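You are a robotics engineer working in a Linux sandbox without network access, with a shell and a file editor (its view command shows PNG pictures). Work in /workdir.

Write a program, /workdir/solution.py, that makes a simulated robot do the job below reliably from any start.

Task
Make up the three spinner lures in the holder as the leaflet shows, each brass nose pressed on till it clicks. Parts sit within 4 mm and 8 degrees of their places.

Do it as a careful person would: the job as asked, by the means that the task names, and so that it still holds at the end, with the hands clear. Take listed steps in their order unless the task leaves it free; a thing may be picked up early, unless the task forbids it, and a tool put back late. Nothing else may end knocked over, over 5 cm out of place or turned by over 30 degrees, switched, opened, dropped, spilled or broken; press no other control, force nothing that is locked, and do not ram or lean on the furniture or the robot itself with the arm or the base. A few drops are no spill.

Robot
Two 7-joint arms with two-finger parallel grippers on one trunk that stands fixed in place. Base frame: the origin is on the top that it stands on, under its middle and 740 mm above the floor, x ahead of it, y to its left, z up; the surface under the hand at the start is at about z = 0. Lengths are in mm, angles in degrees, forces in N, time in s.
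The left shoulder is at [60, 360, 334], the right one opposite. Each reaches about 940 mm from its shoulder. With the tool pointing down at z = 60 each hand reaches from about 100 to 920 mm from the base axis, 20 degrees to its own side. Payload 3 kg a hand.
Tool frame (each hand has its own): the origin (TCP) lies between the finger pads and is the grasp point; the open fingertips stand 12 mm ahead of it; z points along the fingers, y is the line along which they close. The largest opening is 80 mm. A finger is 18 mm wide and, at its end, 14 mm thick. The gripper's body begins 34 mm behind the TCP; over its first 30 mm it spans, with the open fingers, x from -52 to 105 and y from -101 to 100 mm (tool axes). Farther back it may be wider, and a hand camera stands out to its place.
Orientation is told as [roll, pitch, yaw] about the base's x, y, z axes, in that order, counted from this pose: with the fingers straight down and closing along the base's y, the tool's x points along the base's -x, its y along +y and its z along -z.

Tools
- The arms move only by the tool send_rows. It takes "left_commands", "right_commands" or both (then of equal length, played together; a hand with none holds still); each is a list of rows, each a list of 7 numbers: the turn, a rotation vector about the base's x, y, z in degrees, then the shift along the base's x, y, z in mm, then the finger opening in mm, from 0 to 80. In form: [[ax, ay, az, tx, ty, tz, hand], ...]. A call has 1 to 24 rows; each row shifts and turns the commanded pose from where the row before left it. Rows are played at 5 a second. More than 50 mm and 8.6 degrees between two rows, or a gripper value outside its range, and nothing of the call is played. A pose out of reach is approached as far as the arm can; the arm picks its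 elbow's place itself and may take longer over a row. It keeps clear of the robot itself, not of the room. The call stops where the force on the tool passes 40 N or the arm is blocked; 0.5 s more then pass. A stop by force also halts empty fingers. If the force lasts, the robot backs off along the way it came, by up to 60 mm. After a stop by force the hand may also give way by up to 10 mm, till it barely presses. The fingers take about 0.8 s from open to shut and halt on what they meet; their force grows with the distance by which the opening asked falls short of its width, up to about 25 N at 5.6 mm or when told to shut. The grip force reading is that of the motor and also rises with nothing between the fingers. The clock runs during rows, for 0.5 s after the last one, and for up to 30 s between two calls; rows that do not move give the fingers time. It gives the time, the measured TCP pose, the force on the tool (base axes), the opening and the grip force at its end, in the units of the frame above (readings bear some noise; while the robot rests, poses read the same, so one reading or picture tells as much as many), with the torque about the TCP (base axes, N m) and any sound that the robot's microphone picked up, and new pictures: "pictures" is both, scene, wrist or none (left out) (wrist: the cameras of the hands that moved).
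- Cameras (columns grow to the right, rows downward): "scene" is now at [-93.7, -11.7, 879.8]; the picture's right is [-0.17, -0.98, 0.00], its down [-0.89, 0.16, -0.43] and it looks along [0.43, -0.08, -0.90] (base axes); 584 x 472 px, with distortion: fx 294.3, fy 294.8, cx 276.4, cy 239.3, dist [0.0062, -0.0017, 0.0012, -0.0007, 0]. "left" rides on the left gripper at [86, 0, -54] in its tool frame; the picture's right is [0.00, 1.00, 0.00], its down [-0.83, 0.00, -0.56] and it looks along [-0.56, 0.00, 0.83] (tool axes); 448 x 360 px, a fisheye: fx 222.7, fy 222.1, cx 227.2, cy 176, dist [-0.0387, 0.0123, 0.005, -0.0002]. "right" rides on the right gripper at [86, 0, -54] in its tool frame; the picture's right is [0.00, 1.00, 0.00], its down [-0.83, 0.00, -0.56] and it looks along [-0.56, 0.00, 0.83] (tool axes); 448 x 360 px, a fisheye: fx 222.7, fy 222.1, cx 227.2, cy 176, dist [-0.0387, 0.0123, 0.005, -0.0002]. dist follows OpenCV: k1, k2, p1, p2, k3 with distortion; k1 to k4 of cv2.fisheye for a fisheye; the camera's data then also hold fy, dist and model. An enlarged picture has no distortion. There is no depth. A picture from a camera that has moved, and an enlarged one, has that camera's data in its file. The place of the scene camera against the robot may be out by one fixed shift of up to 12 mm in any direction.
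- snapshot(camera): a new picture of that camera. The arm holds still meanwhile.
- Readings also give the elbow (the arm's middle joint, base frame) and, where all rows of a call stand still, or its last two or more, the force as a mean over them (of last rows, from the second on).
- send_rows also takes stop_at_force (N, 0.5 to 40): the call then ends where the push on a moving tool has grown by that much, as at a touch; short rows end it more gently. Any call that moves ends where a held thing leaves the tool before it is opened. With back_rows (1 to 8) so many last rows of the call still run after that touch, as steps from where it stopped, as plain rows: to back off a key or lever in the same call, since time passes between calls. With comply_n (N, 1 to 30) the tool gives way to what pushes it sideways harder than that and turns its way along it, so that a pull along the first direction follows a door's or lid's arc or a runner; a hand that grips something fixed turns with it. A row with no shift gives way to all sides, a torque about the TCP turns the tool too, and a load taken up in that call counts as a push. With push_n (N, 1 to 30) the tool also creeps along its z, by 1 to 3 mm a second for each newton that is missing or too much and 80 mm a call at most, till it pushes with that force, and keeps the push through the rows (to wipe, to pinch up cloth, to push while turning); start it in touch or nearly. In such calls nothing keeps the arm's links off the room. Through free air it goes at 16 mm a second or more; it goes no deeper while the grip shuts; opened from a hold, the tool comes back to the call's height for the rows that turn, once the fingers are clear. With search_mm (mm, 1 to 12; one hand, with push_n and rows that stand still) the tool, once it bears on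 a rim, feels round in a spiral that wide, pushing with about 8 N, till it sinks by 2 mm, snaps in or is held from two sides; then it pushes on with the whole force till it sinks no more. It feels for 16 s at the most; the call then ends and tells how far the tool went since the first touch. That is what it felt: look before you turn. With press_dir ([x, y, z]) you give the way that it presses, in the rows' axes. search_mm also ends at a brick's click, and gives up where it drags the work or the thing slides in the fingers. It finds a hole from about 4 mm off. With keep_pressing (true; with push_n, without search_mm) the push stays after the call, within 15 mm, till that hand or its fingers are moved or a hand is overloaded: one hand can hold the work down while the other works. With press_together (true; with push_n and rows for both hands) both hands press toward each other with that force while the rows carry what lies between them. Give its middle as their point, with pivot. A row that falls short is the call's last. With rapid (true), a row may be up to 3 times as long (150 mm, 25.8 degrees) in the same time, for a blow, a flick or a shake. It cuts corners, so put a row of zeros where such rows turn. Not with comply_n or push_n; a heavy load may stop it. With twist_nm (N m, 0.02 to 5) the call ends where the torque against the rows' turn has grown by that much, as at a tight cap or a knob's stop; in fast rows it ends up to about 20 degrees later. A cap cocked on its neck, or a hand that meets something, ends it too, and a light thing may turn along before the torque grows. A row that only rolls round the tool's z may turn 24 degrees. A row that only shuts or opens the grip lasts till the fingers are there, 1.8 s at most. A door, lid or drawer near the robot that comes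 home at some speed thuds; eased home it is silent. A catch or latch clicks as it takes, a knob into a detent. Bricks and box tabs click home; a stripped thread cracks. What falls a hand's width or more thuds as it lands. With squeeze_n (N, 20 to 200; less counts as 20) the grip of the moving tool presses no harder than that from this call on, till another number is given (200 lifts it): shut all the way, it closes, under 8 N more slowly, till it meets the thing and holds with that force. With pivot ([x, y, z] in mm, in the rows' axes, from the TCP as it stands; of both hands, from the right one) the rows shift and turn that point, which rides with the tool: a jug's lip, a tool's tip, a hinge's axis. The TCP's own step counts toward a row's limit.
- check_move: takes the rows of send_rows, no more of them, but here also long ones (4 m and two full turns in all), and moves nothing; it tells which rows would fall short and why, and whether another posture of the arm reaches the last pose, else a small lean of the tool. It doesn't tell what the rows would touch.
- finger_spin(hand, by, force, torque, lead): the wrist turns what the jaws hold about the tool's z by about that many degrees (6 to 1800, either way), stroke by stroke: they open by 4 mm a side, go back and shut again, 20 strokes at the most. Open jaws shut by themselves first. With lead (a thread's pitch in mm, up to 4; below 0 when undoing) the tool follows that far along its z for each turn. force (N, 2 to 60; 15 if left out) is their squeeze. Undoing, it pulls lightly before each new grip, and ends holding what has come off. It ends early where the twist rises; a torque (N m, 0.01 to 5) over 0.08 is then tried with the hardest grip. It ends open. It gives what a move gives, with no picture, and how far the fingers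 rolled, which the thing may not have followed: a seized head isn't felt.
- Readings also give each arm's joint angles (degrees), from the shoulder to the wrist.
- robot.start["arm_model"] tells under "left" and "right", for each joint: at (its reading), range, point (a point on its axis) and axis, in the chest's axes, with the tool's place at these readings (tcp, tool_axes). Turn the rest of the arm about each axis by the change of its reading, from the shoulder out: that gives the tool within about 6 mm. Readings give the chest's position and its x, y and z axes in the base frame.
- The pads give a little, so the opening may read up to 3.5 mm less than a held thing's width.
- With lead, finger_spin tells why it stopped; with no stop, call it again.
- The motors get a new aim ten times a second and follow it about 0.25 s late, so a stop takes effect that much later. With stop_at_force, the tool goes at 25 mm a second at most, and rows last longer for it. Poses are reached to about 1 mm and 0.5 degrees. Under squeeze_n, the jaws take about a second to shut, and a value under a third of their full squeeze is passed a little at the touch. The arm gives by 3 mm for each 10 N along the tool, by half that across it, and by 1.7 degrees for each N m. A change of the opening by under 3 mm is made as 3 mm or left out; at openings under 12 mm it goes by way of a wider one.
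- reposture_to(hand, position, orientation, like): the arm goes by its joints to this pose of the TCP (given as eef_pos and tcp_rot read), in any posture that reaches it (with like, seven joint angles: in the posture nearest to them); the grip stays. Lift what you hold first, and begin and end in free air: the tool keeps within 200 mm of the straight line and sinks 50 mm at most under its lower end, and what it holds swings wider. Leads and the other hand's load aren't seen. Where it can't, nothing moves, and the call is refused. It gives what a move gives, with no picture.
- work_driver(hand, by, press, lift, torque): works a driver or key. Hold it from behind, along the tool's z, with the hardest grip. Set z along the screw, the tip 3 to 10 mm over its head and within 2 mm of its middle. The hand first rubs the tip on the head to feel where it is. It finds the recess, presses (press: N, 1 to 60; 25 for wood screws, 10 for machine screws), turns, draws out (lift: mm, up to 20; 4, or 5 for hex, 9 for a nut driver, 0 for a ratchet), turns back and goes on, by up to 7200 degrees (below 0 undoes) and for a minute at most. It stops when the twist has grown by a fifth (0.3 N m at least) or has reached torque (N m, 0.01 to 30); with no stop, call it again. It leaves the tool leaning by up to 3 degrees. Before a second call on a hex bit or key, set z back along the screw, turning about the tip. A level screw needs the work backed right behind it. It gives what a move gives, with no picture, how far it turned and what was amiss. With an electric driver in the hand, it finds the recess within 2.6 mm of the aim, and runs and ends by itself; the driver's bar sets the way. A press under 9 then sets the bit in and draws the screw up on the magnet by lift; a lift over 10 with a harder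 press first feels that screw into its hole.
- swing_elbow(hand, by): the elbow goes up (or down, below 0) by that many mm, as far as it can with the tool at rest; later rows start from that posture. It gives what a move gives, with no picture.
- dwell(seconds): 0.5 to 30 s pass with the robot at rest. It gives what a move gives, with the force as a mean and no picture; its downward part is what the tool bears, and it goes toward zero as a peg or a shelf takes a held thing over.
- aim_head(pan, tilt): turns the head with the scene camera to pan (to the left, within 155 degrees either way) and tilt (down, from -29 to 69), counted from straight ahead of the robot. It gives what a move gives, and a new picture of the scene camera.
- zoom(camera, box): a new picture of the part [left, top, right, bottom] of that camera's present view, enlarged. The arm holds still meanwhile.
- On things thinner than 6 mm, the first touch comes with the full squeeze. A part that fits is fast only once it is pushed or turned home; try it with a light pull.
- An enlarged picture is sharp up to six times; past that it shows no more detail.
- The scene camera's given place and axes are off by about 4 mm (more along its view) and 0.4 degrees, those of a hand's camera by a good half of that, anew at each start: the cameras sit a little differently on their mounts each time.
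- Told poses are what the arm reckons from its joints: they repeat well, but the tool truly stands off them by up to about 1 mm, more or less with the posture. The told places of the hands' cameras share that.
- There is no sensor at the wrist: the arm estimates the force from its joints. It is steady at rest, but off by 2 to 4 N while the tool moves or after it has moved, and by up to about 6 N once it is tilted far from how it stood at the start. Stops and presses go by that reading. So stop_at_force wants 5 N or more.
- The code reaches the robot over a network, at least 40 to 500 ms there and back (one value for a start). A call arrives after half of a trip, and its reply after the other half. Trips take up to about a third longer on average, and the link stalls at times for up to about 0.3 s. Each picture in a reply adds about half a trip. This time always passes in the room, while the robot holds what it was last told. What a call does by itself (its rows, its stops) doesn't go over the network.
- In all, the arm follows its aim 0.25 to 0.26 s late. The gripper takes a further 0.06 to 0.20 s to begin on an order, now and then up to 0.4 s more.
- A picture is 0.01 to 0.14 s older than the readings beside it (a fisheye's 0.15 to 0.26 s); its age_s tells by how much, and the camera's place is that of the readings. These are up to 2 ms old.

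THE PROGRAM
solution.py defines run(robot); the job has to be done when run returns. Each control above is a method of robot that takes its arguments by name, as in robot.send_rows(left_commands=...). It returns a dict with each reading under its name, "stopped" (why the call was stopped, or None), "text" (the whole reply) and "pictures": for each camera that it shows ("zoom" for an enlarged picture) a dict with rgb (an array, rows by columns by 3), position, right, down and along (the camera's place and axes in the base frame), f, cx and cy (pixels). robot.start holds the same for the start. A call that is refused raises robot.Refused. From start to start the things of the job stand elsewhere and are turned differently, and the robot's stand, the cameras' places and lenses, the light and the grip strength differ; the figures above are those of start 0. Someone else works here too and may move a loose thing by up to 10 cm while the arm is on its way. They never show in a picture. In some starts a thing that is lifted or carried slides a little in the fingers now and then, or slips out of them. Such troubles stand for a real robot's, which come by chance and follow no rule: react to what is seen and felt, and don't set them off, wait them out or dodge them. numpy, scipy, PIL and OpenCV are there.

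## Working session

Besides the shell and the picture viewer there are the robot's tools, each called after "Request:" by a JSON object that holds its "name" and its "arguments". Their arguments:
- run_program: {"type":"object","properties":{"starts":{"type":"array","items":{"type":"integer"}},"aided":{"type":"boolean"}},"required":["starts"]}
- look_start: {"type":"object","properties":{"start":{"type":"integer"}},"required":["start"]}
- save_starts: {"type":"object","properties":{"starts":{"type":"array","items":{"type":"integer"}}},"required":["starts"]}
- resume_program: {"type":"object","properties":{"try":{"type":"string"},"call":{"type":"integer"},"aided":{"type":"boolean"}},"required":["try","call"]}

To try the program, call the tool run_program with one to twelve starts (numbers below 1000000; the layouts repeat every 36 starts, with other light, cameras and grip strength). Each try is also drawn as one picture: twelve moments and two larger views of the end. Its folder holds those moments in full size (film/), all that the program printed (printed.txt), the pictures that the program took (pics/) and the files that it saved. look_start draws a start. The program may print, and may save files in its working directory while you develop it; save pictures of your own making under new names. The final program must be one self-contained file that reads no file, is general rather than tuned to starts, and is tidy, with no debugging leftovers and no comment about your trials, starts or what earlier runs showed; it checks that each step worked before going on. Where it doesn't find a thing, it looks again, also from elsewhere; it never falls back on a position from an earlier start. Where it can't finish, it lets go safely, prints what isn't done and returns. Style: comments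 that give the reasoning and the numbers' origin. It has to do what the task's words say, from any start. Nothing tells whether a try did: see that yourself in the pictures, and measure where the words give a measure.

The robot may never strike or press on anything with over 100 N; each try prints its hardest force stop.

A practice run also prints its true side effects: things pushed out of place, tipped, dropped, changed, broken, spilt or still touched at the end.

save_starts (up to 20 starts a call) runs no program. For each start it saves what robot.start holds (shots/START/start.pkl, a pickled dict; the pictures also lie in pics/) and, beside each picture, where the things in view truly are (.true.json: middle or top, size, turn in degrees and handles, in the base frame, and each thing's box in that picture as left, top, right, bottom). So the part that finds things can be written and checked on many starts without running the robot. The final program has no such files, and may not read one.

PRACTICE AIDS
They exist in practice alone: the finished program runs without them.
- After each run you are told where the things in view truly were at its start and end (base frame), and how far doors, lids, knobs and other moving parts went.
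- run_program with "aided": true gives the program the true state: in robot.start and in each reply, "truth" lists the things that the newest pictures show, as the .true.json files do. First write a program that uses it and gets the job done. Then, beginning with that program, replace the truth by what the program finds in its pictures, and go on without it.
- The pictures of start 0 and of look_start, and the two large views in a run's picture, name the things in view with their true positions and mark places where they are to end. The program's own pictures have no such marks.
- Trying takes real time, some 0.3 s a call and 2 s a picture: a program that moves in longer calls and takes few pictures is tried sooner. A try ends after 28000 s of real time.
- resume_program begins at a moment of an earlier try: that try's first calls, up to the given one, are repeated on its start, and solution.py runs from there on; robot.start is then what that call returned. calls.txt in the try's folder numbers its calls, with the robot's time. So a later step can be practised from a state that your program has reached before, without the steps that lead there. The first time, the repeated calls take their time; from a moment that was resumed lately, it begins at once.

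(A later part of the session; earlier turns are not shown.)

```bash
cd /workdir && cat src/k_job.py
```

```text
# ---------------------------------------------------------------------------------------------
# The job
# ---------------------------------------------------------------------------------------------

ATTEMPTS = 14  # for each part; shifting it counts as one

# Where to feel for the way in. A bore or a hole takes what is within 1 to 1.3 mm of its middle;
# pictures are least sure along the line of sight, which is the first coordinate here.
PECKS = [radius * heading(yaw) for radius, yaws in ((0, (0, 0)), (1.6, (0, 180, 60, 240, 120, 300)), (3.2, (0, 180))) for yaw in yaws]


class Job:
    def __init__(self, robot):
        self.scout = Scout(robot)
        self.bench = self.scout.bench
        self.grip = None     # while a part is held
        self.hemmed = None   # while room is being made for a part
        # A refused call, or a picture that upsets a fit, is a setback like any other.
        self.setbacks = Setback, robot.Refused, ValueError, cv2.error

    @property
    def arm(self):
        return self.scout.active

    # Choosing

    def obstacles_later(self, arm, part, but=None):
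        """What will stand round a part when its turn comes, `but` for one lure."""
        scout, holder = self.scout, self.bench.holder
        things = scout.obstacles(arm, [part, *(other for other in scout.parts if other.shape is BODY), *scout.placed()])
        for lure in scout.lures:
            if lure is not but:
                things.append(post(lure.hole, 8, SEAT[NOSE] + 27 if part.shape is NOSE else WIRE_TIP))
                if SEAT[part.shape] >= SEAT[PROPELLER]:
                    things += footprints(lure.parts.get(PROPELLER, Fit(PROPELLER, at_height(lure.hole, SEAT[PROPELLER]), holder.axes)))
        return things

    def way_to_shift(self, part, arms, later=False):
        """The price and the best Grip or Shove for getting a part somewhere else, now or `later`."""
        then = {arm: self.obstacles_later(arm, part) for arm in arms}
        obstacles = then if later else {arm: self.scout.obstacles(arm, [part]) for arm in arms}
        found = sorted((grip for arm in arms for grip in takings(arm, part, obstacles[arm], rough=True)),
                       key=lambda grip: grip.pose.price)
        plans = [(grip.pose.price + least_set_down(grip), grip) for grip in distinct(found)]
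        # A shove is less sure than a fair grip, and stands nothing up.
        extra = 30 + AGAIN * (not stands(part))
        if best(plans)[0] > extra + 40 and not (part.shape is BODY and stands(part)):
            plans += [(price + extra, shove) for arm in arms
                      for price, shove in shoves(arm, part, obstacles[arm], then[arm]) + rolls(arm, part, obstacles[arm])]
        return best(plans)

    def way_to_thread(self, part, lure, arms, tilts=None):
        """The price and the best Grip that takes a part straight to the lure."""
        return best((grip.pose.price + pose.price, grip) for arm in arms for grip, pose in threadings(
            arm, takings(arm, part, self.scout.obstacles(arm, [part]), False, tilts),
            lure, self.bench.holder, self.scout.obstacles(arm, lure.parts.values())))

    def choose(self, part, lure, arms, reluctance):
        """A Grip or Shove for the part, or None; and whether that takes it straight to the lure."""
        price, grip = self.way_to_thread(part, lure, arms)
        if price > reluctance:
            shifting_price, plan = self.way_to_shift(part, arms)
            if shifting_price + reluctance < price:
                return plan, False
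        return grip, True

    def spots(self, part, next_arm):
        """Places on the bench and the boards to put a part on for `next_arm`, the best first."""
        spots = self.bench.spot(*np.meshgrid(np.arange(-60, 320, 15.0), np.arange(60, 760, 15.0))).reshape(-1, 3)
        for board in self.bench.boards:
            spots[beside(self.bench.outline(board), spots) < -25, 2] = BOARD_TOP
        things = self.obstacles_later(self.arm, part) + self.scout.obstacles(self.arm)
        if part.shape is BODY:
            # It is as much in the way of the other parts as they would be in its way, were they as tall.
            things += [post(other.middle, 0, WIRE_TIP) for other in self.scout.parts]
        if self.hemmed:
            things.append(post(self.hemmed.middle, 70, WIRE_TIP))
        room = roominess(things, spots)
        # The poorer the grip, the shorter the way had better be.
        cost = 100 * (1 - room) + (0.02 + 0.004 * max(self.grip.cost - 30, 0)) * level_distance(spots.T, self.arm.place)
        # An arm can turn and tilt its hand most freely at 350 to 530 from its base.
        for arm, weight in ((self.arm, 0.1), (next_arm, 0.25)):
            cost += weight * np.maximum(np.abs(level_distance(spots.T, arm.base) - 440) - 90, 0)
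        chosen = []
        for index in np.argsort(cost):
            if len(chosen) < 6 and room[index] > 0.3 and all(level_distance(spots[index], spot) > 45 for spot in chosen):
                chosen.append(spots[index])
        return chosen

    def next_steps(self, arm, part):
        """The grips that would get a part further, each at the cost of all that follows from it."""
        if not ready(part):
            options = [replace(grip, cost=grip.cost + least_set_down(grip)) for grip in grips(part, rough=True) if grip.cost < AGAIN]
            return sorted(options, key=lambda grip: grip.cost)[:24]
        lure = self.lure_for(part)
        options, costs = [grip for grip in grips(part, rough=False) if grip.cost < AGAIN], {}
        for grip, pose in threadings(arm, options, lure, self.bench.holder, self.obstacles_later(arm, part, but=lure)):
            costs[grip.likeness] = min(costs.get(grip.likeness, np.inf), pose.price)
        return [replace(grip, cost=grip.cost + costs[grip.likeness]) for grip in options if grip.likeness in costs]

    def lure_for(self, part):
        lures = self.scout.lacking(part.shape) or self.scout.lures
        return min(lures, key=lambda lure: part.mismatch[PALETTE[part.shape][lure.mark]])

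    def settings(self, spot, next_arm, steps):
        """Poses for putting the held part down on a spot, at a cost that includes the next step.

        `steps` keeps the grips for that step from one spot to the next.
        """
        arm, grip, found = self.arm, self.grip, []
        for tilt, offset, cost in set_downs(grip):
            moves = [(grip.release, spot + turn(yaw * UP) @ offset, tool_axes(yaw, tilt), LIFT, cost) for yaw in YAWS]
            poses = [pose for pose in rated(arm, self.scout.obstacles(arm), moves) if np.isfinite(pose.cost)]
            landings = [landed(grip.held.carried(pose.place, pose.axes), spot[2]) for pose in poses]
            if poses:
                if tilt not in steps:
                    steps[tilt] = self.next_steps(next_arm, landings[0])
                moves = [step.taking(landing) for landing in landings for step in steps[tilt]]
                costs = [pose.price for pose in rated(next_arm, self.obstacles_later(next_arm, grip.held), moves)]
                onward = np.reshape(costs, (len(poses), -1)).min(axis=1, initial=3 * AGAIN)
                found += [replace(pose, cost=pose.cost + more) for pose, more in zip(poses, onward)]
        return found

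    # Handling

    def check_hold(self, square=True):
        """The opening tells whether the part is still there, and whether it is still `square` to the pads."""
        name, width = self.grip.held.shape.name, self.grip.width
        if self.arm.gap < 0.6:
            raise Slipped(f"the {name} is not in the fingers")
        if square and abs(self.arm.gap - width) > 2.5:
            raise Setback(f"the {name} has turned in the fingers")

    def come_down(self, pose):
        """Lower the hand into a pose, unless it meets something."""
        arm = pose.arm
        if not (arm.move(pose.place + 8 * UP, pose.axes, step=5, touch=8) and arm.move(pose.place, step=2, touch=7)):
            pose.shun()
            raise Setback(f"the {arm.side} hand met something on its way down")
        arm.trim(pose.place)

    def pick(self, part, grip):
        arm, pose = grip.pose.arm, grip.pose
        self.scout.go([pose])
        arm.set_fingers(grip.opening)
        self.come_down(pose)
        arm.set_fingers(0)
        if not 0.6 < arm.gap < grip.opening - 2:
            pose.shun()
            arm.set_fingers(grip.opening)
            raise Setback(f"the fingers missed the {part.shape.name}")
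        # Closing centres the part between the pads.
        held = part.seen_from(arm.place, arm.axes)
        self.grip = replace(grip, held=replace(held, place=held.place + [0, grip.held.middle[1] - held.middle[1], 0]))
        self.scout.parts.remove(part)
        try:
            free = arm.move(pose.place + LIFT * UP, step=5, touch=15)
            self.check_hold(square=False)
            if free and part.shape is BODY:
                # One that has slid down the fingers would drag the rack along.
                free = self.look_in_hand() and np.linalg.norm(self.grip.held.place - held.place) < 12 or not stands(part)
            if not free:
                arm.move(pose.place, step=2, touch=5.5)
                self.let_go(pose.place[2] + LIFT, cramped=True)
                self.scout.parts.append(part)
                raise Setback(f"the {part.shape.name} has not come up with the hand")
        except Setback:
            pose.shun()
            raise

    def let_go(self, z, cramped=False):
        """Open the fingers and rise to z; if `cramped`, they open fully only there. Returns where the part was left."""
        arm, grip, self.grip = self.arm, self.grip, None
        part = grip.held.carried(arm.place, arm.axes)
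        arm.set_fingers(grip.opening if cramped else grip.release)
        arm.move(at_height(arm.aim, z), step=10)
        if arm.opening < grip.release:
            arm.set_fingers(grip.release)
        return part

    def put_down(self, elsewhere=True):
        """Put the held part back or `elsewhere`: where it can best be taken from again, standing if it can."""
        scout, arm, grip = self.scout, self.arm, self.grip
        self.check_hold(square=False)
        for lure in scout.lures:
            lure.doubtful = False
        back = replace(grip.pose, cost=10 * AGAIN * elsewhere)
        steps = {next_arm: {} for next_arm in (scout.arms[0], arm) if elsewhere}
        spots = [(rank, spot, next_arm) for next_arm in steps for rank, spot in enumerate(self.spots(grip.held, next_arm))]
        poses = [back]
        for rank, spot, next_arm in sorted(spots, key=lambda entry: entry[0]):
            if min(pose.price for pose in poses) > least_set_down(grip) + 60 + 10 * rank:
                poses += self.settings(spot, next_arm, steps[next_arm])
        pose = scout.go(poses, grip.load)
        self.check_hold(square=False)
        if arm.move(pose.place + 12 * UP, pose.axes, step=5, touch=8):
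            arm.move(pose.place, step=1.5, touch=5.5)
        part = self.let_go(pose.place[2] + LIFT, cramped=pose is back)
        if pose.cost > 3 * AGAIN:
            # This leads nowhere, so the next try is to go differently.
            pose.shun()
            grip.pose.shun()
        scout.parts.append(part if pose is back else landed(part, self.bench.ground(part.middle)))

    def shove(self, part, shove):
        scout, arm, pose = self.scout, shove.pose.arm, shove.pose
        scout.go([pose], self.grip.load if self.grip else ())
        arm.set_fingers(0)
        begin, end = shove.stroke
        if shove.from_above:
            self.come_down(replace(pose, place=pose.place + 4 * UP))
            if not arm.move(pose.place - 2.5 * UP, step=1, touch=5.5):
                arm.move(arm.aim - 1.7 * UP, loaded=True)  # some 5 N, by the give of the arm
            through = arm.move(arm.aim + end - begin, step=3, touch=12, loaded=True)
        else:
            self.come_down(pose)
            pose.shun()  # should the part stay where it is, the next try is to go differently
            through = arm.move(begin, step=3, touch=7)
            if through:
                arm.trim(begin)
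                through = arm.move(arm.aim + end - begin, step=4, touch=8)
                arm.move(end - 3 * unit(end - begin) if through else begin, step=5)
            if not through:
                arm.move(pose.place, step=5)
        arm.move(arm.aim + LIFT * UP, step=5)
        scout.parts.remove(part)
        scout.parts.append(replace(part, place=part.place + through * shove.shift))

    def look_in_hand(self):
        """Measure how the part sits in the fingers now. False if the picture does not tell."""
        arm, held = self.arm, self.grip.held
        expected = held.carried(arm.place, arm.axes)
        pictures = [arm.look(expected.middle + 10 * UP * (held.shape is BODY), 45 if held.shape is BODY else 28)]

        def hidden(points, _):
            local = (points - arm.place) @ arm.axes
            return (np.abs(local[:, 1]) > arm.gap / 2 - 0.5) & (local[:, 2] < 14)

        # One view tells little along its line of sight; a part is likelier to have slid down than aside.
        frame = np.c_[np.cross(arm.axes[:, 1], UP), arm.axes[:, 1], UP]
        slides = np.arange(-34 if held.shape is BODY else -12, 6, 0.5)
        shifts = np.array(list(itertools.product([0], (-1, -0.5, 0, 0.5, 1), slides))) @ frame.T
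        sway, pivot = (0.7, arm.place) if held.shape is BODY else (4, expected.middle)
        turns = [2.5 * sway * k * frame[:, 1] for k in (0, -1, 1, -2, 2, -3, 3, -4, 4)]
        turns += [spin * UP for spin in (-8, 8, -16, 16, -24, 24) if held.shape in (PROPELLER, NOSE)]
        fits = []
        for vector in turns:
            guess = scan([expected.seen_from(pivot, np.eye(3)).carried(pivot, turn(vector))], pictures, shifts, 0.5, hidden)[0]
            fits.append(refine(guess, pictures, (0.4, 1.5, 3), (0.7, sway, 3), frame, hidden=hidden))
        # Nor does it tell much of a swing between the pads, so a turn counts only if it fits clearly better.
        fit = max(fits, key=lambda fit: fit.share + (0.2 if held.shape is BODY else 0.08) * (fit is fits[0]))
        if fit.share > SURE:
            self.grip.held = fit.seen_from(arm.place, arm.axes)
        return fit.share > SURE

    def find_entry(self, lure):
        """Measure the tip of the lure's wire or, while it has none, the middle of its hole."""
        if not lure.parts:
            hole = find_hole(lure.hole, self.arm.look_twice(lure.hole, 30, 20))
            return hole.place if hole else lure.hole
        # The more the camera is raised, the more the fingers stand between it and the tip.
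        body, top, aside = lure.parts[BODY], [*lure.parts.values()][-1], 25 * max(self.arm.axes[2, 0], 0)
        bare = HOLDER_TOP + 10 if top is body else top.points[:, 2].max() + 1
        pictures = self.arm.look_twice(at_height(body.place, (bare + WIRE_TIP) / 2), (WIRE_TIP - bare) / 2 + 15, 20, aside)
        fit = find_standing([replace(body, place=at_height(body.place, SEAT[BODY]))], pictures, lambda points, _: points[:, 2] < bare, 5)
        if fit:
            return fit.place + 90 * fit.axes[:, 2]
        # The grey wire may not stand out from the bench, but a bore keeps it within 0.8 mm of its middle.
        fit = find_standing([top], pictures, None, 4)
        return fit and at_height(fit.place, WIRE_TIP)

    def thread(self, lure):
        """Bring the held part onto the lure's wire, or a body into its hole, and let go."""
        scout, arm, grip = self.scout, self.arm, self.grip
        shape = grip.held.shape
        self.check_hold()
        plans = threadings(arm, [grip], lure, self.bench.holder, scout.obstacles(arm, lure.parts.values()))
        pose = scout.go([pose for _, pose in plans], grip.load)
        hover = pose.place + pose.rise * UP
        release = grip.held.carried(pose.place, pose.axes)
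        self.check_hold()
        lure.doubtful = True
        arm.heard.clear()
        for peck in PECKS:
            # A miss may push the wire aside or the part up, so both are measured each time.
            entry = self.find_entry(lure)
            arm.move(hover, pose.axes)
            self.check_hold()
            # The fingers hide much of a small part, but a body that is not made out has swung aside.
            swung = not self.look_in_hand() and shape is BODY
            part = grip.held.carried(arm.place, arm.axes)
            if entry is None or swung or part.tilt > 12:
                pose.shun()
                raise Setback("the wire is not to be seen" if entry is None else f"the {shape.name} has turned in the fingers")
            askew = np.linalg.norm(turn_between(part.axes, release.axes)) > 3
            axes = release.axes @ grip.held.axes.T if askew else pose.axes
            mouth = axes @ grip.held.place
            above = entry + turn((yaw_of(axes[:, 1]) - 90) * UP) @ peck + 3.5 * UP - mouth
            arm.move(above, axes, step=5)
            arm.trim(above)
            self.check_hold()
            if arm.move(arm.aim - 10 * UP, step=1, touch=5.5):
                break
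            arm.move(at_height(arm.aim, above[2] + HOVER), pose.axes, step=5)
        else:
            pose.shun()
            raise Setback(f"the {shape.name} does not go on")
        arm.move(at_height(arm.aim, release.place[2] - mouth[2]), step=1 if shape is NOSE else 2, touch=7)
        if shape is NOSE:
            self.press(lure)
        self.check_seat(lure, self.let_go(max(hover[2], WIRE_TIP + 22) + 13 * (shape is NOSE)), close=True)
        lure.doubtful = False

    def press(self, lure):
        """Push down on the nose, a millimetre at a time, until it has clicked and been followed home.

        A push fit takes up to 30 N, and 5 mm of give in the arm are 10 N or more. The nose itself
        has 1.2 mm to go: much more means that it slides in the fingers.
        """
        arm, start = self.arm, self.arm.place[2]
        for _ in range(20):
            arm.move(arm.aim - UP, loaded=True)
            lure.clicked = any("snap" in sound or "click" in sound for sound in arm.heard)
            if lure.clicked and arm.place[2] - arm.aim[2] > 5 or arm.force[2] > 30 or start - arm.place[2] > 3:
                break
        arm.move(at_height(arm.aim, arm.place[2]), loaded=True)

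    def press_with_fingertips(self, lure):
        """Press on the eye of a nose that the grip alone did not get home."""
        nose = lure.parts[NOSE]
        axes = [tool_axes(yaw) for yaw in YAWS]
        place = nose.place + (27 + 12) * UP
        pose = self.scout.go([pose for arm in self.scout.arms for pose in
                              arm.rate(self.scout.obstacles(arm, lure.parts.values()), [place] * len(axes), axes, 0, 15)])
        arm = pose.arm
        arm.set_fingers(0)
        arm.trim(place + 15 * UP)
        arm.heard.clear()
        if not arm.move(arm.aim - 20 * UP, step=1, touch=5.5):
            self.press(lure)
        arm.move(place + 20 * UP, step=10)
        arm.set_fingers(20)
        self.check_seat(lure, nose)

    def check_seat(self, lure, part, close=False):
        """See that the part sits on the lure: from where the hand is, if `close`, then from elsewhere."""
        shape, known = part.shape, part.shape in lure.parts
        guess = Fit(shape, at_height(lure.hole, SEAT[shape]), turn(yaw_of(part.axes[:, 0]) * UP))
        guesses = [guess.turned(yaw * UP) for yaw in (range(0, 180, 10) if shape is PROPELLER else [0])]
        hidden = covered_by([self.bench.outline(self.bench.holder)], guess.place)
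        middle, reach = (guess.place + 50 * UP, 50) if shape is BODY else (guess.middle, 34)
        lure.parts.setdefault(shape, guess)
        try:
            for here in (close, False):
                pictures, pose = (self.arm.look_twice(middle, reach, 20), None) if here else self.scout.glance(middle, reach, lure.parts[shape])
                fit = find_standing(guesses, pictures, hidden, 4 + SEAT[shape] / 8, range(-4, 14), 1 if shape is BODY else 4)
                if fit:
                    break
                if pose:
                    pose.shun()
        finally:
            if not known:
                del lure.parts[shape]
        if not fit:
            if close:
                self.scout.lose(shape, lure.hole)
            raise Setback(f"the {shape.name} is not to be seen on the {MARKS[lure.mark]} lure")
        lure.parts[shape] = fit
        if abs(fit.place[2] - SEAT[shape]) > 3.5:
            lure.trouble = f"its {shape.name} sits {fit.place[2] - SEAT[shape]:+.0f} mm off its height"

    # The steps

    def carry_out(self, part, plan):
        if isinstance(plan, Shove):
            self.shove(part, plan)
        else:
            self.pick(part, plan)
            self.put_down()

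    def shift(self, part, plan):
        """Get a part out of the way."""
        print(f"moving the {part.colour} {part.shape.name} to where there is more room")
        part = self.scout.remeasure(part, plan.pose)
        _, plan = self.way_to_shift(part, [plan.pose.arm])
        if plan is None:
            raise Setback(f"no room to take the {part.shape.name}")
        self.carry_out(part, plan)
        self.scout.remeasure(self.scout.parts[-1])

    def sweep_out(self, part):
        """Sweep a part out from where the fingers do not reach, with a body that is borrowed from the rack."""
        scout, plans, onward = self.scout, [], {}

        def paddles(arm, bodies, tilt):
            return [(grip.pose.price, (body, grip)) for body in bodies if body.shape is BODY and stands(body)
                    for grip in takings(arm, body, scout.obstacles(arm, [body]), False, [tilt])]

        # Taken with the camera low, a body lies flat once the hand is tilted the other way.
        for arm, tilt in itertools.product(scout.arms, (-45, -39, -33, -24)):
            price, paddle = best(paddles(arm, scout.parts, tilt))
            for more, shove in shoves(arm, part, scout.obstacles(arm, [part]), self.obstacles_later(arm, part), paddle[1]) if paddle else ():
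                key, swept = tuple(np.round(shove.shift)), replace(part, place=part.place + shove.shift)
                if key not in onward:
                    onward[key] = min([2 * AGAIN] + [grip.pose.price for other in scout.arms
                                                     for grip in takings(other, swept, scout.obstacles(other, [part]), True)])
                plans.append((0.3 * price + more + onward[key], (*paddle, shove)))
        _, plan = best(plans)
        if plan is None:
            raise Hopeless(f"the {part.colour} {part.shape.name} is out of the hands' reach")
        print(f"sweeping the {part.colour} {part.shape.name} out into the open")
        body, grip, shove = plan
        _, paddle = best(paddles(grip.pose.arm, [scout.remeasure(body, grip.pose)], grip.tilt))
        if paddle:
            self.pick(*paddle)
            self.shove(part, shove)
            swept = scout.parts[-1]
            self.put_down(elsewhere=False)
            scout.remeasure(swept)

    def prepare(self):
        """Move the parts that the wires would make hard to get at, then those at the foot of the mast."""
        scout, left = self.scout, []
        for _ in range(2 * ATTEMPTS):
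            self.attempt(scout.retrieve)
            parts = [part for part in scout.parts if part.shape is not BODY and part not in left]
            by_holder = [part for part in parts if beside(self.bench.outline(self.bench.holder), part.middle) < 110]
            by_mast = [part for part in parts if np.hypot(*part.middle[:2]) < 140]
            if not by_holder + by_mast:
                return
            part = (by_holder + by_mast)[0]
            later = self.way_to_shift(part, scout.arms, later=True)[0] if by_holder else np.inf
            now, plan = self.way_to_shift(part, scout.arms) if later > 45 else (np.inf, None)
            if not by_holder and now > 2.5 * AGAIN and not isinstance(self.attempt(self.sweep_out, part), Hopeless):
                continue
            # What is awkward in any case is better done while there is room to try again.
            if now + (15 if later < 70 + AGAIN * (not stands(part)) else -15) < later:
                self.attempt(self.shift, part, plan)
            else:
                left.append(part)

    def make_room(self, part):
        self.hemmed = part
        for other in sorted(self.scout.parts, key=lambda other: level_distance(other.middle, part.middle)):
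            if other is not part and level_distance(other.middle, part.middle) < 110:
                _, plan = self.way_to_shift(other, self.scout.arms)
                if plan:
                    return self.shift(other, plan)
        self.scout.parts.sort(key=lambda other: other is not part)  # any other of its kind is to be tried first
        raise Hopeless(f"no room to take the {part.colour} {part.shape.name}")

    def advance(self, shape, lure, attempt):
        """Do the next thing toward getting such a part onto the lure."""
        scout, self.hemmed = self.scout, None
        if shape in lure.parts:
            return self.press_with_fingertips(lure)
        if lure.doubtful:
            # A part that left the fingers over the lure may have found its own way.
            lure.doubtful = False
            return self.check_seat(lure, Fit(shape, lure.hole, self.bench.holder.axes))
        scout.retrieve()
        part, reluctance = scout.find(shape, lure), 70 + 25 * attempt
        plan, _ = self.choose(part, lure, scout.arms, reluctance)
        if plan is None:
            return self.make_room(part)
        part = scout.remeasure(part, plan.pose)
        if part not in scout.choices(shape, lure):
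            return
        plan, direct = self.choose(part, lure, [plan.pose.arm], reluctance)
        if plan and direct:
            self.pick(part, plan)
            self.thread(lure)
        elif plan:
            self.carry_out(part, plan)

    def attempt(self, action, *arguments):
        """Run a step with an empty hand. After a setback, get the hand clear and return the setback."""
        self.scout.count_bodies()
        try:
            if self.grip:
                self.put_down()
            action(*arguments)
        except self.setbacks as setback:
            print(setback)
            if isinstance(setback, Slipped) and self.grip:
                self.scout.lose(self.grip.held.shape, self.arm.place)
                self.grip = None
            if self.arm and self.arm.place[2] < 135:
                with suppress(*self.setbacks):
                    z = max([self.arm.place[2] + LIFT] + [thing.top + 30 for thing in self.scout.unsure])
                    self.arm.move(at_height(self.arm.place, z), self.arm.axes, step=10)
            return setback

    def fit(self, shape, lure):
        """Get such a part onto the lure, or note why not."""
        setbacks = []
        for attempt in range(ATTEMPTS):
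            setbacks += filter(None, [self.attempt(self.advance, shape, lure, attempt)])
            if lure.trouble:
                return
            if lure.has(shape):
                return print(f"{MARKS[lure.mark]} lure: {PALETTE[shape][lure.mark]} {shape.name} in place")
            if sum(isinstance(setback, Hopeless) for setback in setbacks) == 2:
                break
        lure.trouble = str(setbacks[-1]) if setbacks else f"its {shape.name} could not be fitted"

    def do(self):
        scout = self.scout
        for step in (scout.set_up, scout.take_stock, scout.correct_head):
            if all(self.attempt(step) for _ in range(3)) and not scout.lures:
                return
        self.attempt(scout.search, scout.missing)
        self.prepare()
        # A lure that had to be given up gets a second chance when the bench is emptier.
        for _ in range(2):
            for lure in scout.lures:
                if not lure.has(NOSE):
                    lure.trouble = ""
            for shape, lure in itertools.product(SEAT, scout.lures):
                if not (lure.trouble or lure.has(shape)):
                    self.fit(shape, lure)

    def finish(self):
        """Leave the hands empty and out of the way."""
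        if all(self.attempt(self.scout.park) for _ in range(3)) and self.grip:
            # There is no way to a better place, so the part is set down on what lies below it.
            with suppress(*self.setbacks):
                self.arm.move(at_height(self.arm.place, 0), self.arm.axes, step=2, touch=6)
                self.let_go(200)


def run(robot):
    job = Job(robot)
    job.do()
    job.finish()
    for lure in job.scout.lures:
        print(f"The {MARKS[lure.mark]} lure is " + (f"not done: {lure.trouble}." if lure.trouble else "done."))
    if not job.scout.lures:
        print("No lure is done: the holder could not be measured.")
```

```bash
cd /workdir && cat src/j_plan.py src/c_room.py
```

```text
# ---------------------------------------------------------------------------------------------
# Planning grips
# ---------------------------------------------------------------------------------------------

YAWS = np.arange(0, 360, 15.0)
LIFT = 40.0   # a grip is come down on from this high: enough to draw a body from the rack
HOVER = 12.0  # a part's height over the wire or the hole while both are measured
FACET = 5.2   # a nose rolls by this much at a time, and drops back from less
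AGAIN = 100   # the cost of having to handle a part once more

# Pads that reach over a part's core meet its sides at less than 25 degrees, and do not squirt it out.
CORES = {BODY: lathed(*((z, 2.8 * (z < 40)) for z in range(8, 88, 10))),
         NOSE: lathed((2, 2.6), (12, 2.6)), PROPELLER: lathed((1, 2.2), (9, 2.2)),
         BIG_BEAD: lathed((2.5, 3.2), (11.5, 3.2)), SMALL_BEAD: lathed((1.7, 2.6), (9.3, 2.6))}


@dataclass(eq=False)
class Grip:
    held: Fit     # the part in the tool frame
    tilt: float
    opening: float
    width: float  # of the part between the pads
    cost: float
    pose: Pose = None  # in which the part is taken

    @property
    def load(self):
        return [np.c_[self.held.points, np.full(len(self.held.points), 2.0)]]

    @property
    def release(self):
        """The opening to let go with. A narrower one may leave the part wedged between the pads."""
        return max(self.opening, self.width + 12)

    def tool_pose(self, part):
        axes = part.axes @ self.held.axes.T
        return part.place - axes @ self.held.place, axes

    def taking(self, part):
        return self.opening, *self.tool_pose(part), LIFT, self.cost

    @cached_property
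    def likeness(self):
        """Equal for grips that hold the part alike, whichever side they come from."""
        held = self.held
        spin = np.abs(held.axes[1, :2]) * (held.shape in (PROPELLER, NOSE))
        return self.release, *np.round(np.r_[held.place / 20, held.axes[:, 2], spin], 1)


def finger_reach(tilt):
    """Height of the TCP at which the fingers' lowest corner is 1.5 above the ground."""
    return 1.5 + 12 * np.cos(np.radians(tilt)) + 9 * abs(np.sin(np.radians(tilt)))


def stands(part):
    return part.tilt < (20 if part.shape is BODY else 1)


def ready(part):
    """Whether a part can be threaded from where it is. A body is long enough to be turned up in the air."""
    return stands(part) or part.shape is BODY


def holds(part, rough):
    """Ways to take a part: (point between the pads, yaw of the hand, width, cost).

    For threading it is held by its sides alone. If `rough`, any pinch will do that shifts it.
    """
    def closing(point, direction, width, cost):
        return [(point, yaw_of(direction) + side, width, cost) for side in (90, -90)]

    shape, bore = part.shape, part.axes[:, 2]
    if not (rough or ready(part)):
        return []
    if shape is PROPELLER:
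        # By the hub's sides, its ends or the blades' tips, whichever lie about level.
        ways = [way for k, width, cost in ((1, 10.8, 0), (2, 10, 15), (0, 42.6, 35))[:3 if rough else 1]
                if abs(part.axes[2, k]) < 0.6 for way in closing(part.middle, part.axes[:, k], width, cost)]
    else:
        # A lying nose is taken near its shoulder, so that its foot stands out beyond the fingers.
        height, width = {BODY: (68, 2.1), NOSE: (7 if stands(part) else 11.5, 12.7), BIG_BEAD: (7, 15.6), SMALL_BEAD: (5.5, 12.8)}[shape]
        point, length = part.place + height * bore, shape.points[:, 2].max()
        if part.tilt < 1:
            return [(point, yaw, width, 0) for yaw in YAWS]
        ways = closing(point, np.cross(UP, bore), width, 0)
        if rough and shape is BODY:
            for height, width in ((10, 13.8), (25, 13.8), (54, 2.1), (80, 2.1)):
                ways += closing(part.place + height * bore, np.cross(UP, bore), width, 10)
        elif rough and abs(bore[2]) < 0.45:
            ways += closing(part.place + length / 2 * bore, bore, length, 15)
    if rough and shape is not BODY:
        # Taken askew, a part turns square to the pads or stays caught between its corners.
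        for yaw in yaw_of(part.axes[:, 0] if shape is PROPELLER else bore) + YAWS:
            width = 2 * np.abs((part.points - part.middle) @ heading(yaw + 90)).max()
            ways.append((part.middle, yaw, width, 50 + 0.6 * width))
    return ways


def grips(part, rough, tilts=None, play=6, shift=0, rise=0, only=None):
    """The grips on a part for threading it or, if `rough`, for shifting it.

    `play` is left beside the part; the fingers are moved by `shift` along their pads and up by
    `rise`. `only` picks some out by their numbers.
    """
    ground, found = max(part.points[:, 2].min(), 0), []
    if tilts is None:
        tilts = (-30, -24, -12, 0, 12, 24, 36, 45, 50) if rough else (-24, -12, 0, 12, 24) if stands(part) else (45, 50)
    ways = list(itertools.product(holds(part, rough), tilts))
    for (point, yaw, width, cost), tilt in ways if only is None else [ways[k] for k in only]:
        z = max(point[2], ground + finger_reach(tilt))
        # The pads' lowest corner is to stay under a part that lies low.
        back = max(12 * np.sin(np.radians(tilt)) - 9 * np.cos(np.radians(tilt)), 0) * (z > point[2])
        held = part.seen_from(at_height(point, z + rise) + (back + shift) * heading(yaw), tool_axes(yaw, tilt))
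        # How far the pads, 18 wide and ending 12 ahead of the TCP, reach over the part's core.
        x, _, z = (held.place + CORES[part.shape] @ held.axes.T).T
        depth = np.minimum(9 - np.abs(x), 12 - z).max()
        cost += 0.3 * abs(tilt) + 3 * (6 - play) + 1.5 * abs(shift) + 2 * rise + 8 * max(4 - depth, 0)
        found.append(Grip(held, tilt, max(width + 2 * play, 13), width, cost if depth > 0.9 else np.inf))
    return found


def rated(arm, obstacles, moves):
    """A Pose for each (opening, place, axes, rise, extra cost). Equal poses are rated once."""
    if not moves:
        return []
    openings, places, axes, rises, extras = map(np.array, zip(*moves))
    keys = np.round(np.c_[openings, places, 30 * axes.reshape(-1, 9), rises] + 0.123)
    _, first, same = np.unique(keys, axis=0, return_index=True, return_inverse=True)
    poses = arm.rate(obstacles, places[first], axes[first], openings[first], rises[first])
    return [replace(poses[k], place=place, axes=own_axes, cost=poses[k].cost + extra)
            for k, place, own_axes, extra in zip(same.ravel(), places, axes, extras)]


def takings(arm, part, obstacles, rough, tilts=None):
    """The grips that the arm can take on the part where it is, best first."""
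    # Where the usual grip is tight, narrower and shifted ones are tried; for shifting a part also
    # shallow ones that pass over the holder's lugs or its bolts.
    variants = [(6, 0, 0), (3, 0, 0), (3, 4, 0), (3, -4, 0)]
    variants += [(2, shift, rise) for rise in (0, 3.8, 6.3) for shift in (0, 3.5, -3.5, 7, -7)] if rough else []
    found, tight = [], range(len(grips(part, rough, tilts)))
    for variant in variants:
        options = [(k, grip) for k, grip in zip(tight, grips(part, rough, tilts, *variant, only=tight)) if np.isfinite(grip.cost)]
        poses = rated(arm, obstacles, [grip.taking(part) for _, grip in options])
        found += [replace(grip, pose=pose) for (_, grip), pose in zip(options, poses) if np.isfinite(pose.cost)]
        tight = sorted(set(tight) - {k for (k, _), pose in zip(options, poses) if pose.room >= 4})
    if found:
        # Nothing else may lie between the fingers.
        shut = hand_balls(*map(np.array, zip(*((grip.pose.place, grip.pose.axes, min(grip.width, 11)) for grip in found))))
        found = itertools.compress(found, clearance(obstacles, *shut) > 0)
    return sorted(found, key=lambda grip: grip.pose.price)


def distinct(grips):
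    """Of grips that hold the part alike, only the first."""
    return list({grip.likeness: grip for grip in list(grips)[::-1]}.values())


def threadings(arm, grips, lure, holder, obstacles):
    """The ways to let go of the part on the lure, as pairs of a grip and a pose."""
    chosen, moves = [], []
    for grip in distinct(grips):
        shape, seat = grip.held.shape, SEAT[grip.held.shape]
        entry = HOLDER_TOP if shape is BODY else WIRE_TIP
        # The leaflet draws blades and eyes in line with the holder.
        for yaw in yaw_of(holder.axes[:, 0]) + np.array([0, 180]) if shape in (PROPELLER, NOSE) else YAWS:
            place, axes = grip.tool_pose(Fit(shape, at_height(lure.hole, seat), turn(yaw * UP)))
            # Beads and propellers slide down by themselves. The palm is 34 behind the TCP and has
            # to stay above the wire's tip.
            least = max(WIRE_TIP - 28 - place[2], 1)
            for drop in [0] if shape in (BODY, NOSE) else [least, least + 10]:
                chosen.append(grip)
                moves.append((grip.release, place + drop * UP, axes, entry + HOVER - seat - drop, drop))
    return [(grip, pose) for grip, pose in zip(chosen, rated(arm, obstacles, moves)) if np.isfinite(pose.cost)]


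def landed(part, ground=0):
    """How a part comes to rest when let go. A body tips at 9 degrees, the others past 33."""
    if part.shape not in (NOSE, BODY) and part.tilt > 90:
        part = part.turned(180 * part.axes[:, 0])
    pitch = 0 if part.tilt < (3 if part.shape is BODY else 23) else 90
    part = part.turned((part.tilt - pitch) * unit(np.cross(part.axes[:, 2], UP)))
    return replace(part, place=part.place + (ground - part.points[:, 2].min()) * UP)


def set_downs(grip):
    """Tilts at which the part can be put down: (tilt, the TCP's place from the spot at yaw 0, cost)."""
    held = grip.held
    bore = held.axes[:, 2] * (1 if held.shape in (NOSE, BODY) else -np.sign(held.axes[2, 2]))
    upright, options = np.degrees(np.arctan2(bore[0], -bore[2])), []
    # Past -30 the camera would meet the bench, past 50 the back of the hand.
    standing = {round(np.clip(upright, *span)) for span in ((-50 if held.shape is BODY else -30, 50), (-24, 45), (-12, 24))}
    # What cannot be stood up is laid down much as it lay.
    lying = {grip.tilt, grip.tilt - np.clip(grip.tilt, -24, 24)}
    for tilt in standing | lying:
        carried = held.carried(np.zeros(3), tool_axes(0, tilt))
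        resting = 0.3 - carried.points[:, 2].min()
        drop = max(finger_reach(tilt) - resting, 0)
        if stands(landed(carried)):
            options.append((tilt, at_height(-carried.middle, resting + drop), 1.2 * abs(tilt - upright) + 3 * drop))
        elif tilt in lying:
            options.append((tilt, at_height(-carried.middle, resting + drop), AGAIN + 3 * drop))
    return options


def least_set_down(grip):
    return min(cost for _, _, cost in set_downs(grip))


def roominess(obstacles, places):
    """For each place on the bench or a board: 1 if a hand can take a part there from any side, 0 in an obstacle."""
    def wanted(obstacle):
        # Tall things are in the way of the palm and the camera, low ones of the fingers alone.
        rise = obstacle.top - places[:, 2]
        return np.select([rise > 33, rise > 8, rise > 1], [145, 60, 35], np.nan)

    return np.fmin.reduce([np.ones(len(places))] + [beside(obstacle, places) / wanted(obstacle) for obstacle in obstacles])


@dataclass(eq=False)
class Shove:
    """A part that leaves no room for a grip is pushed out sideways, or rolled out from above."""
    pose: Pose          # into which the hand comes down
    stroke: np.ndarray  # the places where the hand begins and ends its stroke
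    shift: np.ndarray   # of the part
    from_above: bool = False


def slides_freely(part, obstacles, path):
    """How far along a row of shifts a part gets. It may slide along what it touches, but not into it."""
    free = np.ones(len(path), bool)
    for thing in obstacles:
        points = part.points[(part.points[:, 2] < thing.top - 1) & (part.points[:, 2] > thing.bottom - 20)]
        if len(points) and beside(thing, part.middle) < 120:
            gaps = beside(thing, points + path[:, None]).min(axis=1)
            free &= np.minimum.accumulate(gaps) >= min(gaps[0] - 1, 1)
    return free


def escapes(part, obstacles, obstacles_then, toward):
    """For each way that a part is free to slide: the shift that gains it the most room, and its cost."""
    ground, lengths = part.points[:, 2].min(), np.arange(0, 91, 6.0)
    for yaw in YAWS:
        shifts = np.outer(lengths, heading(yaw))
        costs = 120 * (1 - roominess(obstacles_then, at_height(part.middle, ground) + shifts))
        costs += 0.3 * lengths - 0.3 * shifts @ unit(at_height(toward - part.middle, 0))
        costs[(lengths < 24) | ~slides_freely(part, obstacles, shifts)] = np.inf
        if np.isfinite(costs.min()):
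            yield shifts[costs.argmin()], costs.min()


def shoves(arm, part, obstacles, obstacles_then, paddle=None):
    """The arm's ways to push a part to where there will be more room, with their prices.

    It pushes with the side of its shut fingertips or, to reach in under something, with a body
    that it holds nearly level in the grip `paddle`.
    """
    # The tilts come with a cost, for a part soon slides off an edge that slopes.
    if paddle:
        pusher = paddle.held.place + lathed((0, 4), *((z, 6.9) for z in np.arange(3.5, 40, 4))) @ paddle.held.axes.T
        tilts = [(90 + paddle.tilt - slope, 2 * slope) for slope in (7, 12, 17, 21) if slope >= 40 + paddle.tilt]
        shares = np.linspace(-0.7, 0.7, 15)
    else:
        pusher = box_skin((-9, 9), (-14, 14), (0, 12), 3, 0)[:, :3]
        tilts = [(tilt, 0.5 * abs(tilt)) for tilt in (-24, 0, 24, 45)]
        shares = (0, -0.35, 0.35, -0.6, 0.6, -0.8, 0.8)
    ground, moves, shifts = max(part.points[:, 2].min(), 0), [], []
    for (shift, cost), side, (tilt, more) in itertools.product(escapes(part, obstacles, obstacles_then, arm.hub), (90, -90), tilts):
        way, axes = unit(shift), tool_axes(yaw_of(shift) + side, tilt)
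        across, points = np.cross(UP, way), pusher @ axes.T
        lowest = points[:, 2].min()
        edge = points[points[:, 2] < lowest + 7] @ across
        # The pusher passes 2 above the ground, and meets the part with its middle if there is room.
        meeting = at_height(part.middle, ground + 2 - lowest) + way * (((part.points - part.middle) @ way).min() - (points @ way).max())
        for share in shares:
            place = meeting - across * (edge.max() + edge.min() + share * np.ptp(edge)) / 2
            moves.append((0, place, axes, LIFT, cost + more + 60 * share ** 2))
            shifts.append(shift)
    low = [thing for thing in obstacles if thing.bottom < ground + 30]
    strokes = []
    for pose, shift in sorted(zip(rated(arm, obstacles, moves), shifts), key=lambda pair: pair[0].price)[:300]:
        # Only the ends of the stroke have to be free from above, so it may begin further back or out.
        back, out = -unit(shift), np.cross(pose.axes[:, 1], UP)
        for run_up, inset in ((4, 0), (25, 0), (50, 0), (4, 45)) if np.isfinite(pose.cost) else ():
            turning = pose.place + run_up * back
            places = np.vstack([np.linspace(turning + inset * out, turning, 3), np.linspace(turning, pose.place + shift, 10)[1:]])
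            points = places[:, None] + pusher @ pose.axes.T
            if min(clearance(low, points, 0).min(), clearance(obstacles, points[[0, -1]], 0).min() - 2.5) > 0.5:
                strokes.append((pose, shift, places))
                break
    stages = rated(arm, obstacles, [(0, place, pose.axes, LIFT, 0) for pose, _, places in strokes for place in places])
    return [(pose.price + 0.5 * max(stage.price for stage in stages[12 * k:12 * k + 12]), Shove(stages[12 * k], places[[2, -1]], shift))
            for k, (pose, shift, places) in enumerate(strokes)]


def rolls(arm, part, obstacles):
    """The arm's ways to roll a lying part away from a wall under its shut fingertips, with their prices."""
    if part.shape is PROPELLER or part.tilt < (85 if part.shape is BODY else 45):
        return []
    bore = part.axes[:, 2]
    crown = at_height(part.place + (18 if part.shape is BODY else 6.5) * bore, part.points[:, 2].max())
    walls = [thing for thing in obstacles if thing.top > crown[2] - 3 > thing.bottom]
    moves, shifts = [], []
    for way in unit(np.cross(UP, bore)) * [[1], [-1]]:
        path = np.outer(np.arange(0, 3.1 * FACET, FACET / 4), way)
        path = path[slides_freely(part, obstacles, path)][::4]
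        gains = np.min([beside(wall, part.middle + path) for wall in walls], axis=0)
        # The fingertips' end measures 18 by 28. The part falls behind under it by as much as it moves.
        for (side, half), aside in itertools.product(((0, 9), (90, 14), (180, 9), (270, 14)), (0, -5, 5)):
            for behind in np.arange(4.5, 2 * half - 3):
                last = min(int((behind + 1) / FACET), len(path) - 1)
                if gains[last] > gains[0] + 2:
                    moves.append((0, crown + (half - behind) * way + aside * bore + 11 * UP, tool_axes(yaw_of(way) + side),
                                  LIFT, 35 + 80 / (gains[last] - gains[0]) + abs(aside)))
                    shifts.append(path[last])
    plans = sorted(zip(rated(arm, obstacles, moves), shifts), key=lambda plan: plan[0].price)[:40]
    ends = rated(arm, obstacles, [(0, pose.place + 2 * shift, pose.axes, LIFT, 0) for pose, shift in plans])
    return [(pose.price, Shove(pose, np.array([pose.place, end.place]), shift, from_above=True))
            for (pose, shift), end in zip(plans, ends) if np.isfinite(end.cost)]


def best(plans):
    """The cheapest of pairs of a price and a plan."""
    return min([(np.inf, None), *plans], key=lambda plan: plan[0])


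# ---------------------------------------------------------------------------------------------
# What the hands must keep clear of
# ---------------------------------------------------------------------------------------------

ROOMY = 15.0  # more clearance than this is no better
TIGHT = 1.5   # less than this counts as a collision


class Obstacle(NamedTuple):
    """An upright prism on a rectangle, grown all round by `rounding`."""
    x: float
    y: float
    cos: float
    sin: float
    half_length: float
    half_width: float
    top: float
    rounding: float
    bottom: float

    def grown(self, wider, taller):
        return self._replace(rounding=self.rounding + wider, top=self.top + taller)

    def holds(self, points, margin=0):
        return (beside(self, points) < margin) & (points[..., 2] > self.bottom) & (points[..., 2] < self.top)


def block(place, yaw, length, width, top, rounding=0, bottom=0):
    return Obstacle(*map(float, (*place[:2], *heading(yaw)[:2], length / 2, width / 2, top, rounding, bottom)))


def post(place, radius, top):
    return block(place, 0, 0, 0, top, radius)


def beside(obstacle, points):
    """Level distance of the points from an obstacle's outline, below 0 inside it."""
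    x, y, cos, sin, half_length, half_width, _, rounding, _ = obstacle
    dx, dy = points[..., 0] - x, points[..., 1] - y
    along, across = np.abs(dx * cos + dy * sin) - half_length, np.abs(dy * cos - dx * sin) - half_width
    outside = np.hypot(np.maximum(along, 0), np.maximum(across, 0))
    return outside + np.minimum(np.maximum(along, across), 0) - rounding


def clearance(obstacles, points, radii):
    """Least level gap between each set of balls (sets, balls, 3) and the obstacles.

    Heights are known far better than outlines, so whatever a ball passes over by more than the
    arm's 1.2 mm of error does not count. What it passes under does, so that a pose that is clear
    can always be reached and left straight up and down.
    """
    if len(points) == 0:
        return np.zeros(0)
    radii = np.broadcast_to(radii, points.shape[1])
    underside = points[..., 2] - radii - 1.2
    lowest = underside.min(axis=1)
    gaps = np.where(lowest < 0, -ROOMY, ROOMY)
    middles = points[:, ::7].mean(axis=1)
    spreads = (level_distance(points.T, middles.T[:, None]).T + radii).max(axis=1)
    for obstacle in obstacles:
        near = np.flatnonzero((gaps >= 0) & (lowest < obstacle.top) & (beside(obstacle, middles) < spreads + gaps))
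        if len(near):
            sets, balls = np.nonzero(underside[near] < obstacle.top)
            found = beside(obstacle, points[near[sets], balls]) - radii[balls]
            gaps[near] = np.minimum(gaps[near], np.minimum.reduceat(found, np.searchsorted(sets, range(len(near)))))
    return gaps


def covered_by(obstacles, place):
    """A test for points near the place that the obstacles hide from a camera."""
    near = [obstacle for obstacle in obstacles if beside(obstacle, place) < 130]

    def hidden(points, eye):
        rays = points[:, None] + np.arange(1.5, 110, 3)[:, None] * unit(eye - points)[:, None]
        blocked = np.zeros(len(points), bool)
        for obstacle in near:
            blocked |= obstacle.holds(rays).any(axis=1)
        return blocked

    return hidden


def box_skin(x, y, z, spacing, radius):
    """Balls (x, y, z, radius) on the faces of a box."""
    ticks = [np.linspace(low, high, int(np.ceil(abs(high - low) / spacing)) + 1) for low, high in (x, y, z)]
    grid = np.stack(np.meshgrid(*ticks), axis=-1).reshape(-1, 3)
    on_face = ((grid == [x[0], y[0], z[0]]) | (grid == [x[1], y[1], z[1]])).any(axis=1)
    return np.c_[grid[on_face], np.full(on_face.sum(), radius)]


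# The hand in the tool frame, from its data sheet and pictures of it. A finger is given from its
# pad's face outward: the tip, and the shank that flares toward the palm.
FINGER = np.vstack([box_skin((-9, 9), (0, 14), (-6, 12), 4.5, 0), box_skin((-10, 10), (4, 20), (-16, -7), 7, 1),
                    box_skin((-10, 10), (6, 27), (-34, -17), 9, 2)])
HAND = np.vstack([box_skin((-32, 32), (-101, 101), (-46, -34), 11, 4),      # palm
                  box_skin((-52, 32), (-101, 101), (-100, -46), 18, 4),     # its back, with the camera's clamp
                  box_skin((32, 96), (-45, 45), (-60, -47), 13, 4),         # camera
                  box_skin((32, 112), (-45, 45), (-100, -64), 18, 4),
                  [(0, 0, -z, 52) for z in range(130, 260, 30)]])           # flange and last joint


def hand_balls(places, axes, openings, load=()):
    """The balls of the hand and its `load` at each of several tool poses, and their radii."""
    balls = np.vstack([FINGER, FINGER * [1, -1, 1, 1], HAND, *load]).astype(np.float32)
    points = np.float32(places)[:, None] + balls[:, :3] @ np.swapaxes(np.float32(axes), 1, 2)
    outward = (np.reshape(openings, (-1, 1)) / 2 * axes[:, :, 1])[:, None]
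    points[:, :len(FINGER)] += outward
    points[:, len(FINGER):2 * len(FINGER)] -= outward
    return points, balls[:, 3]
```

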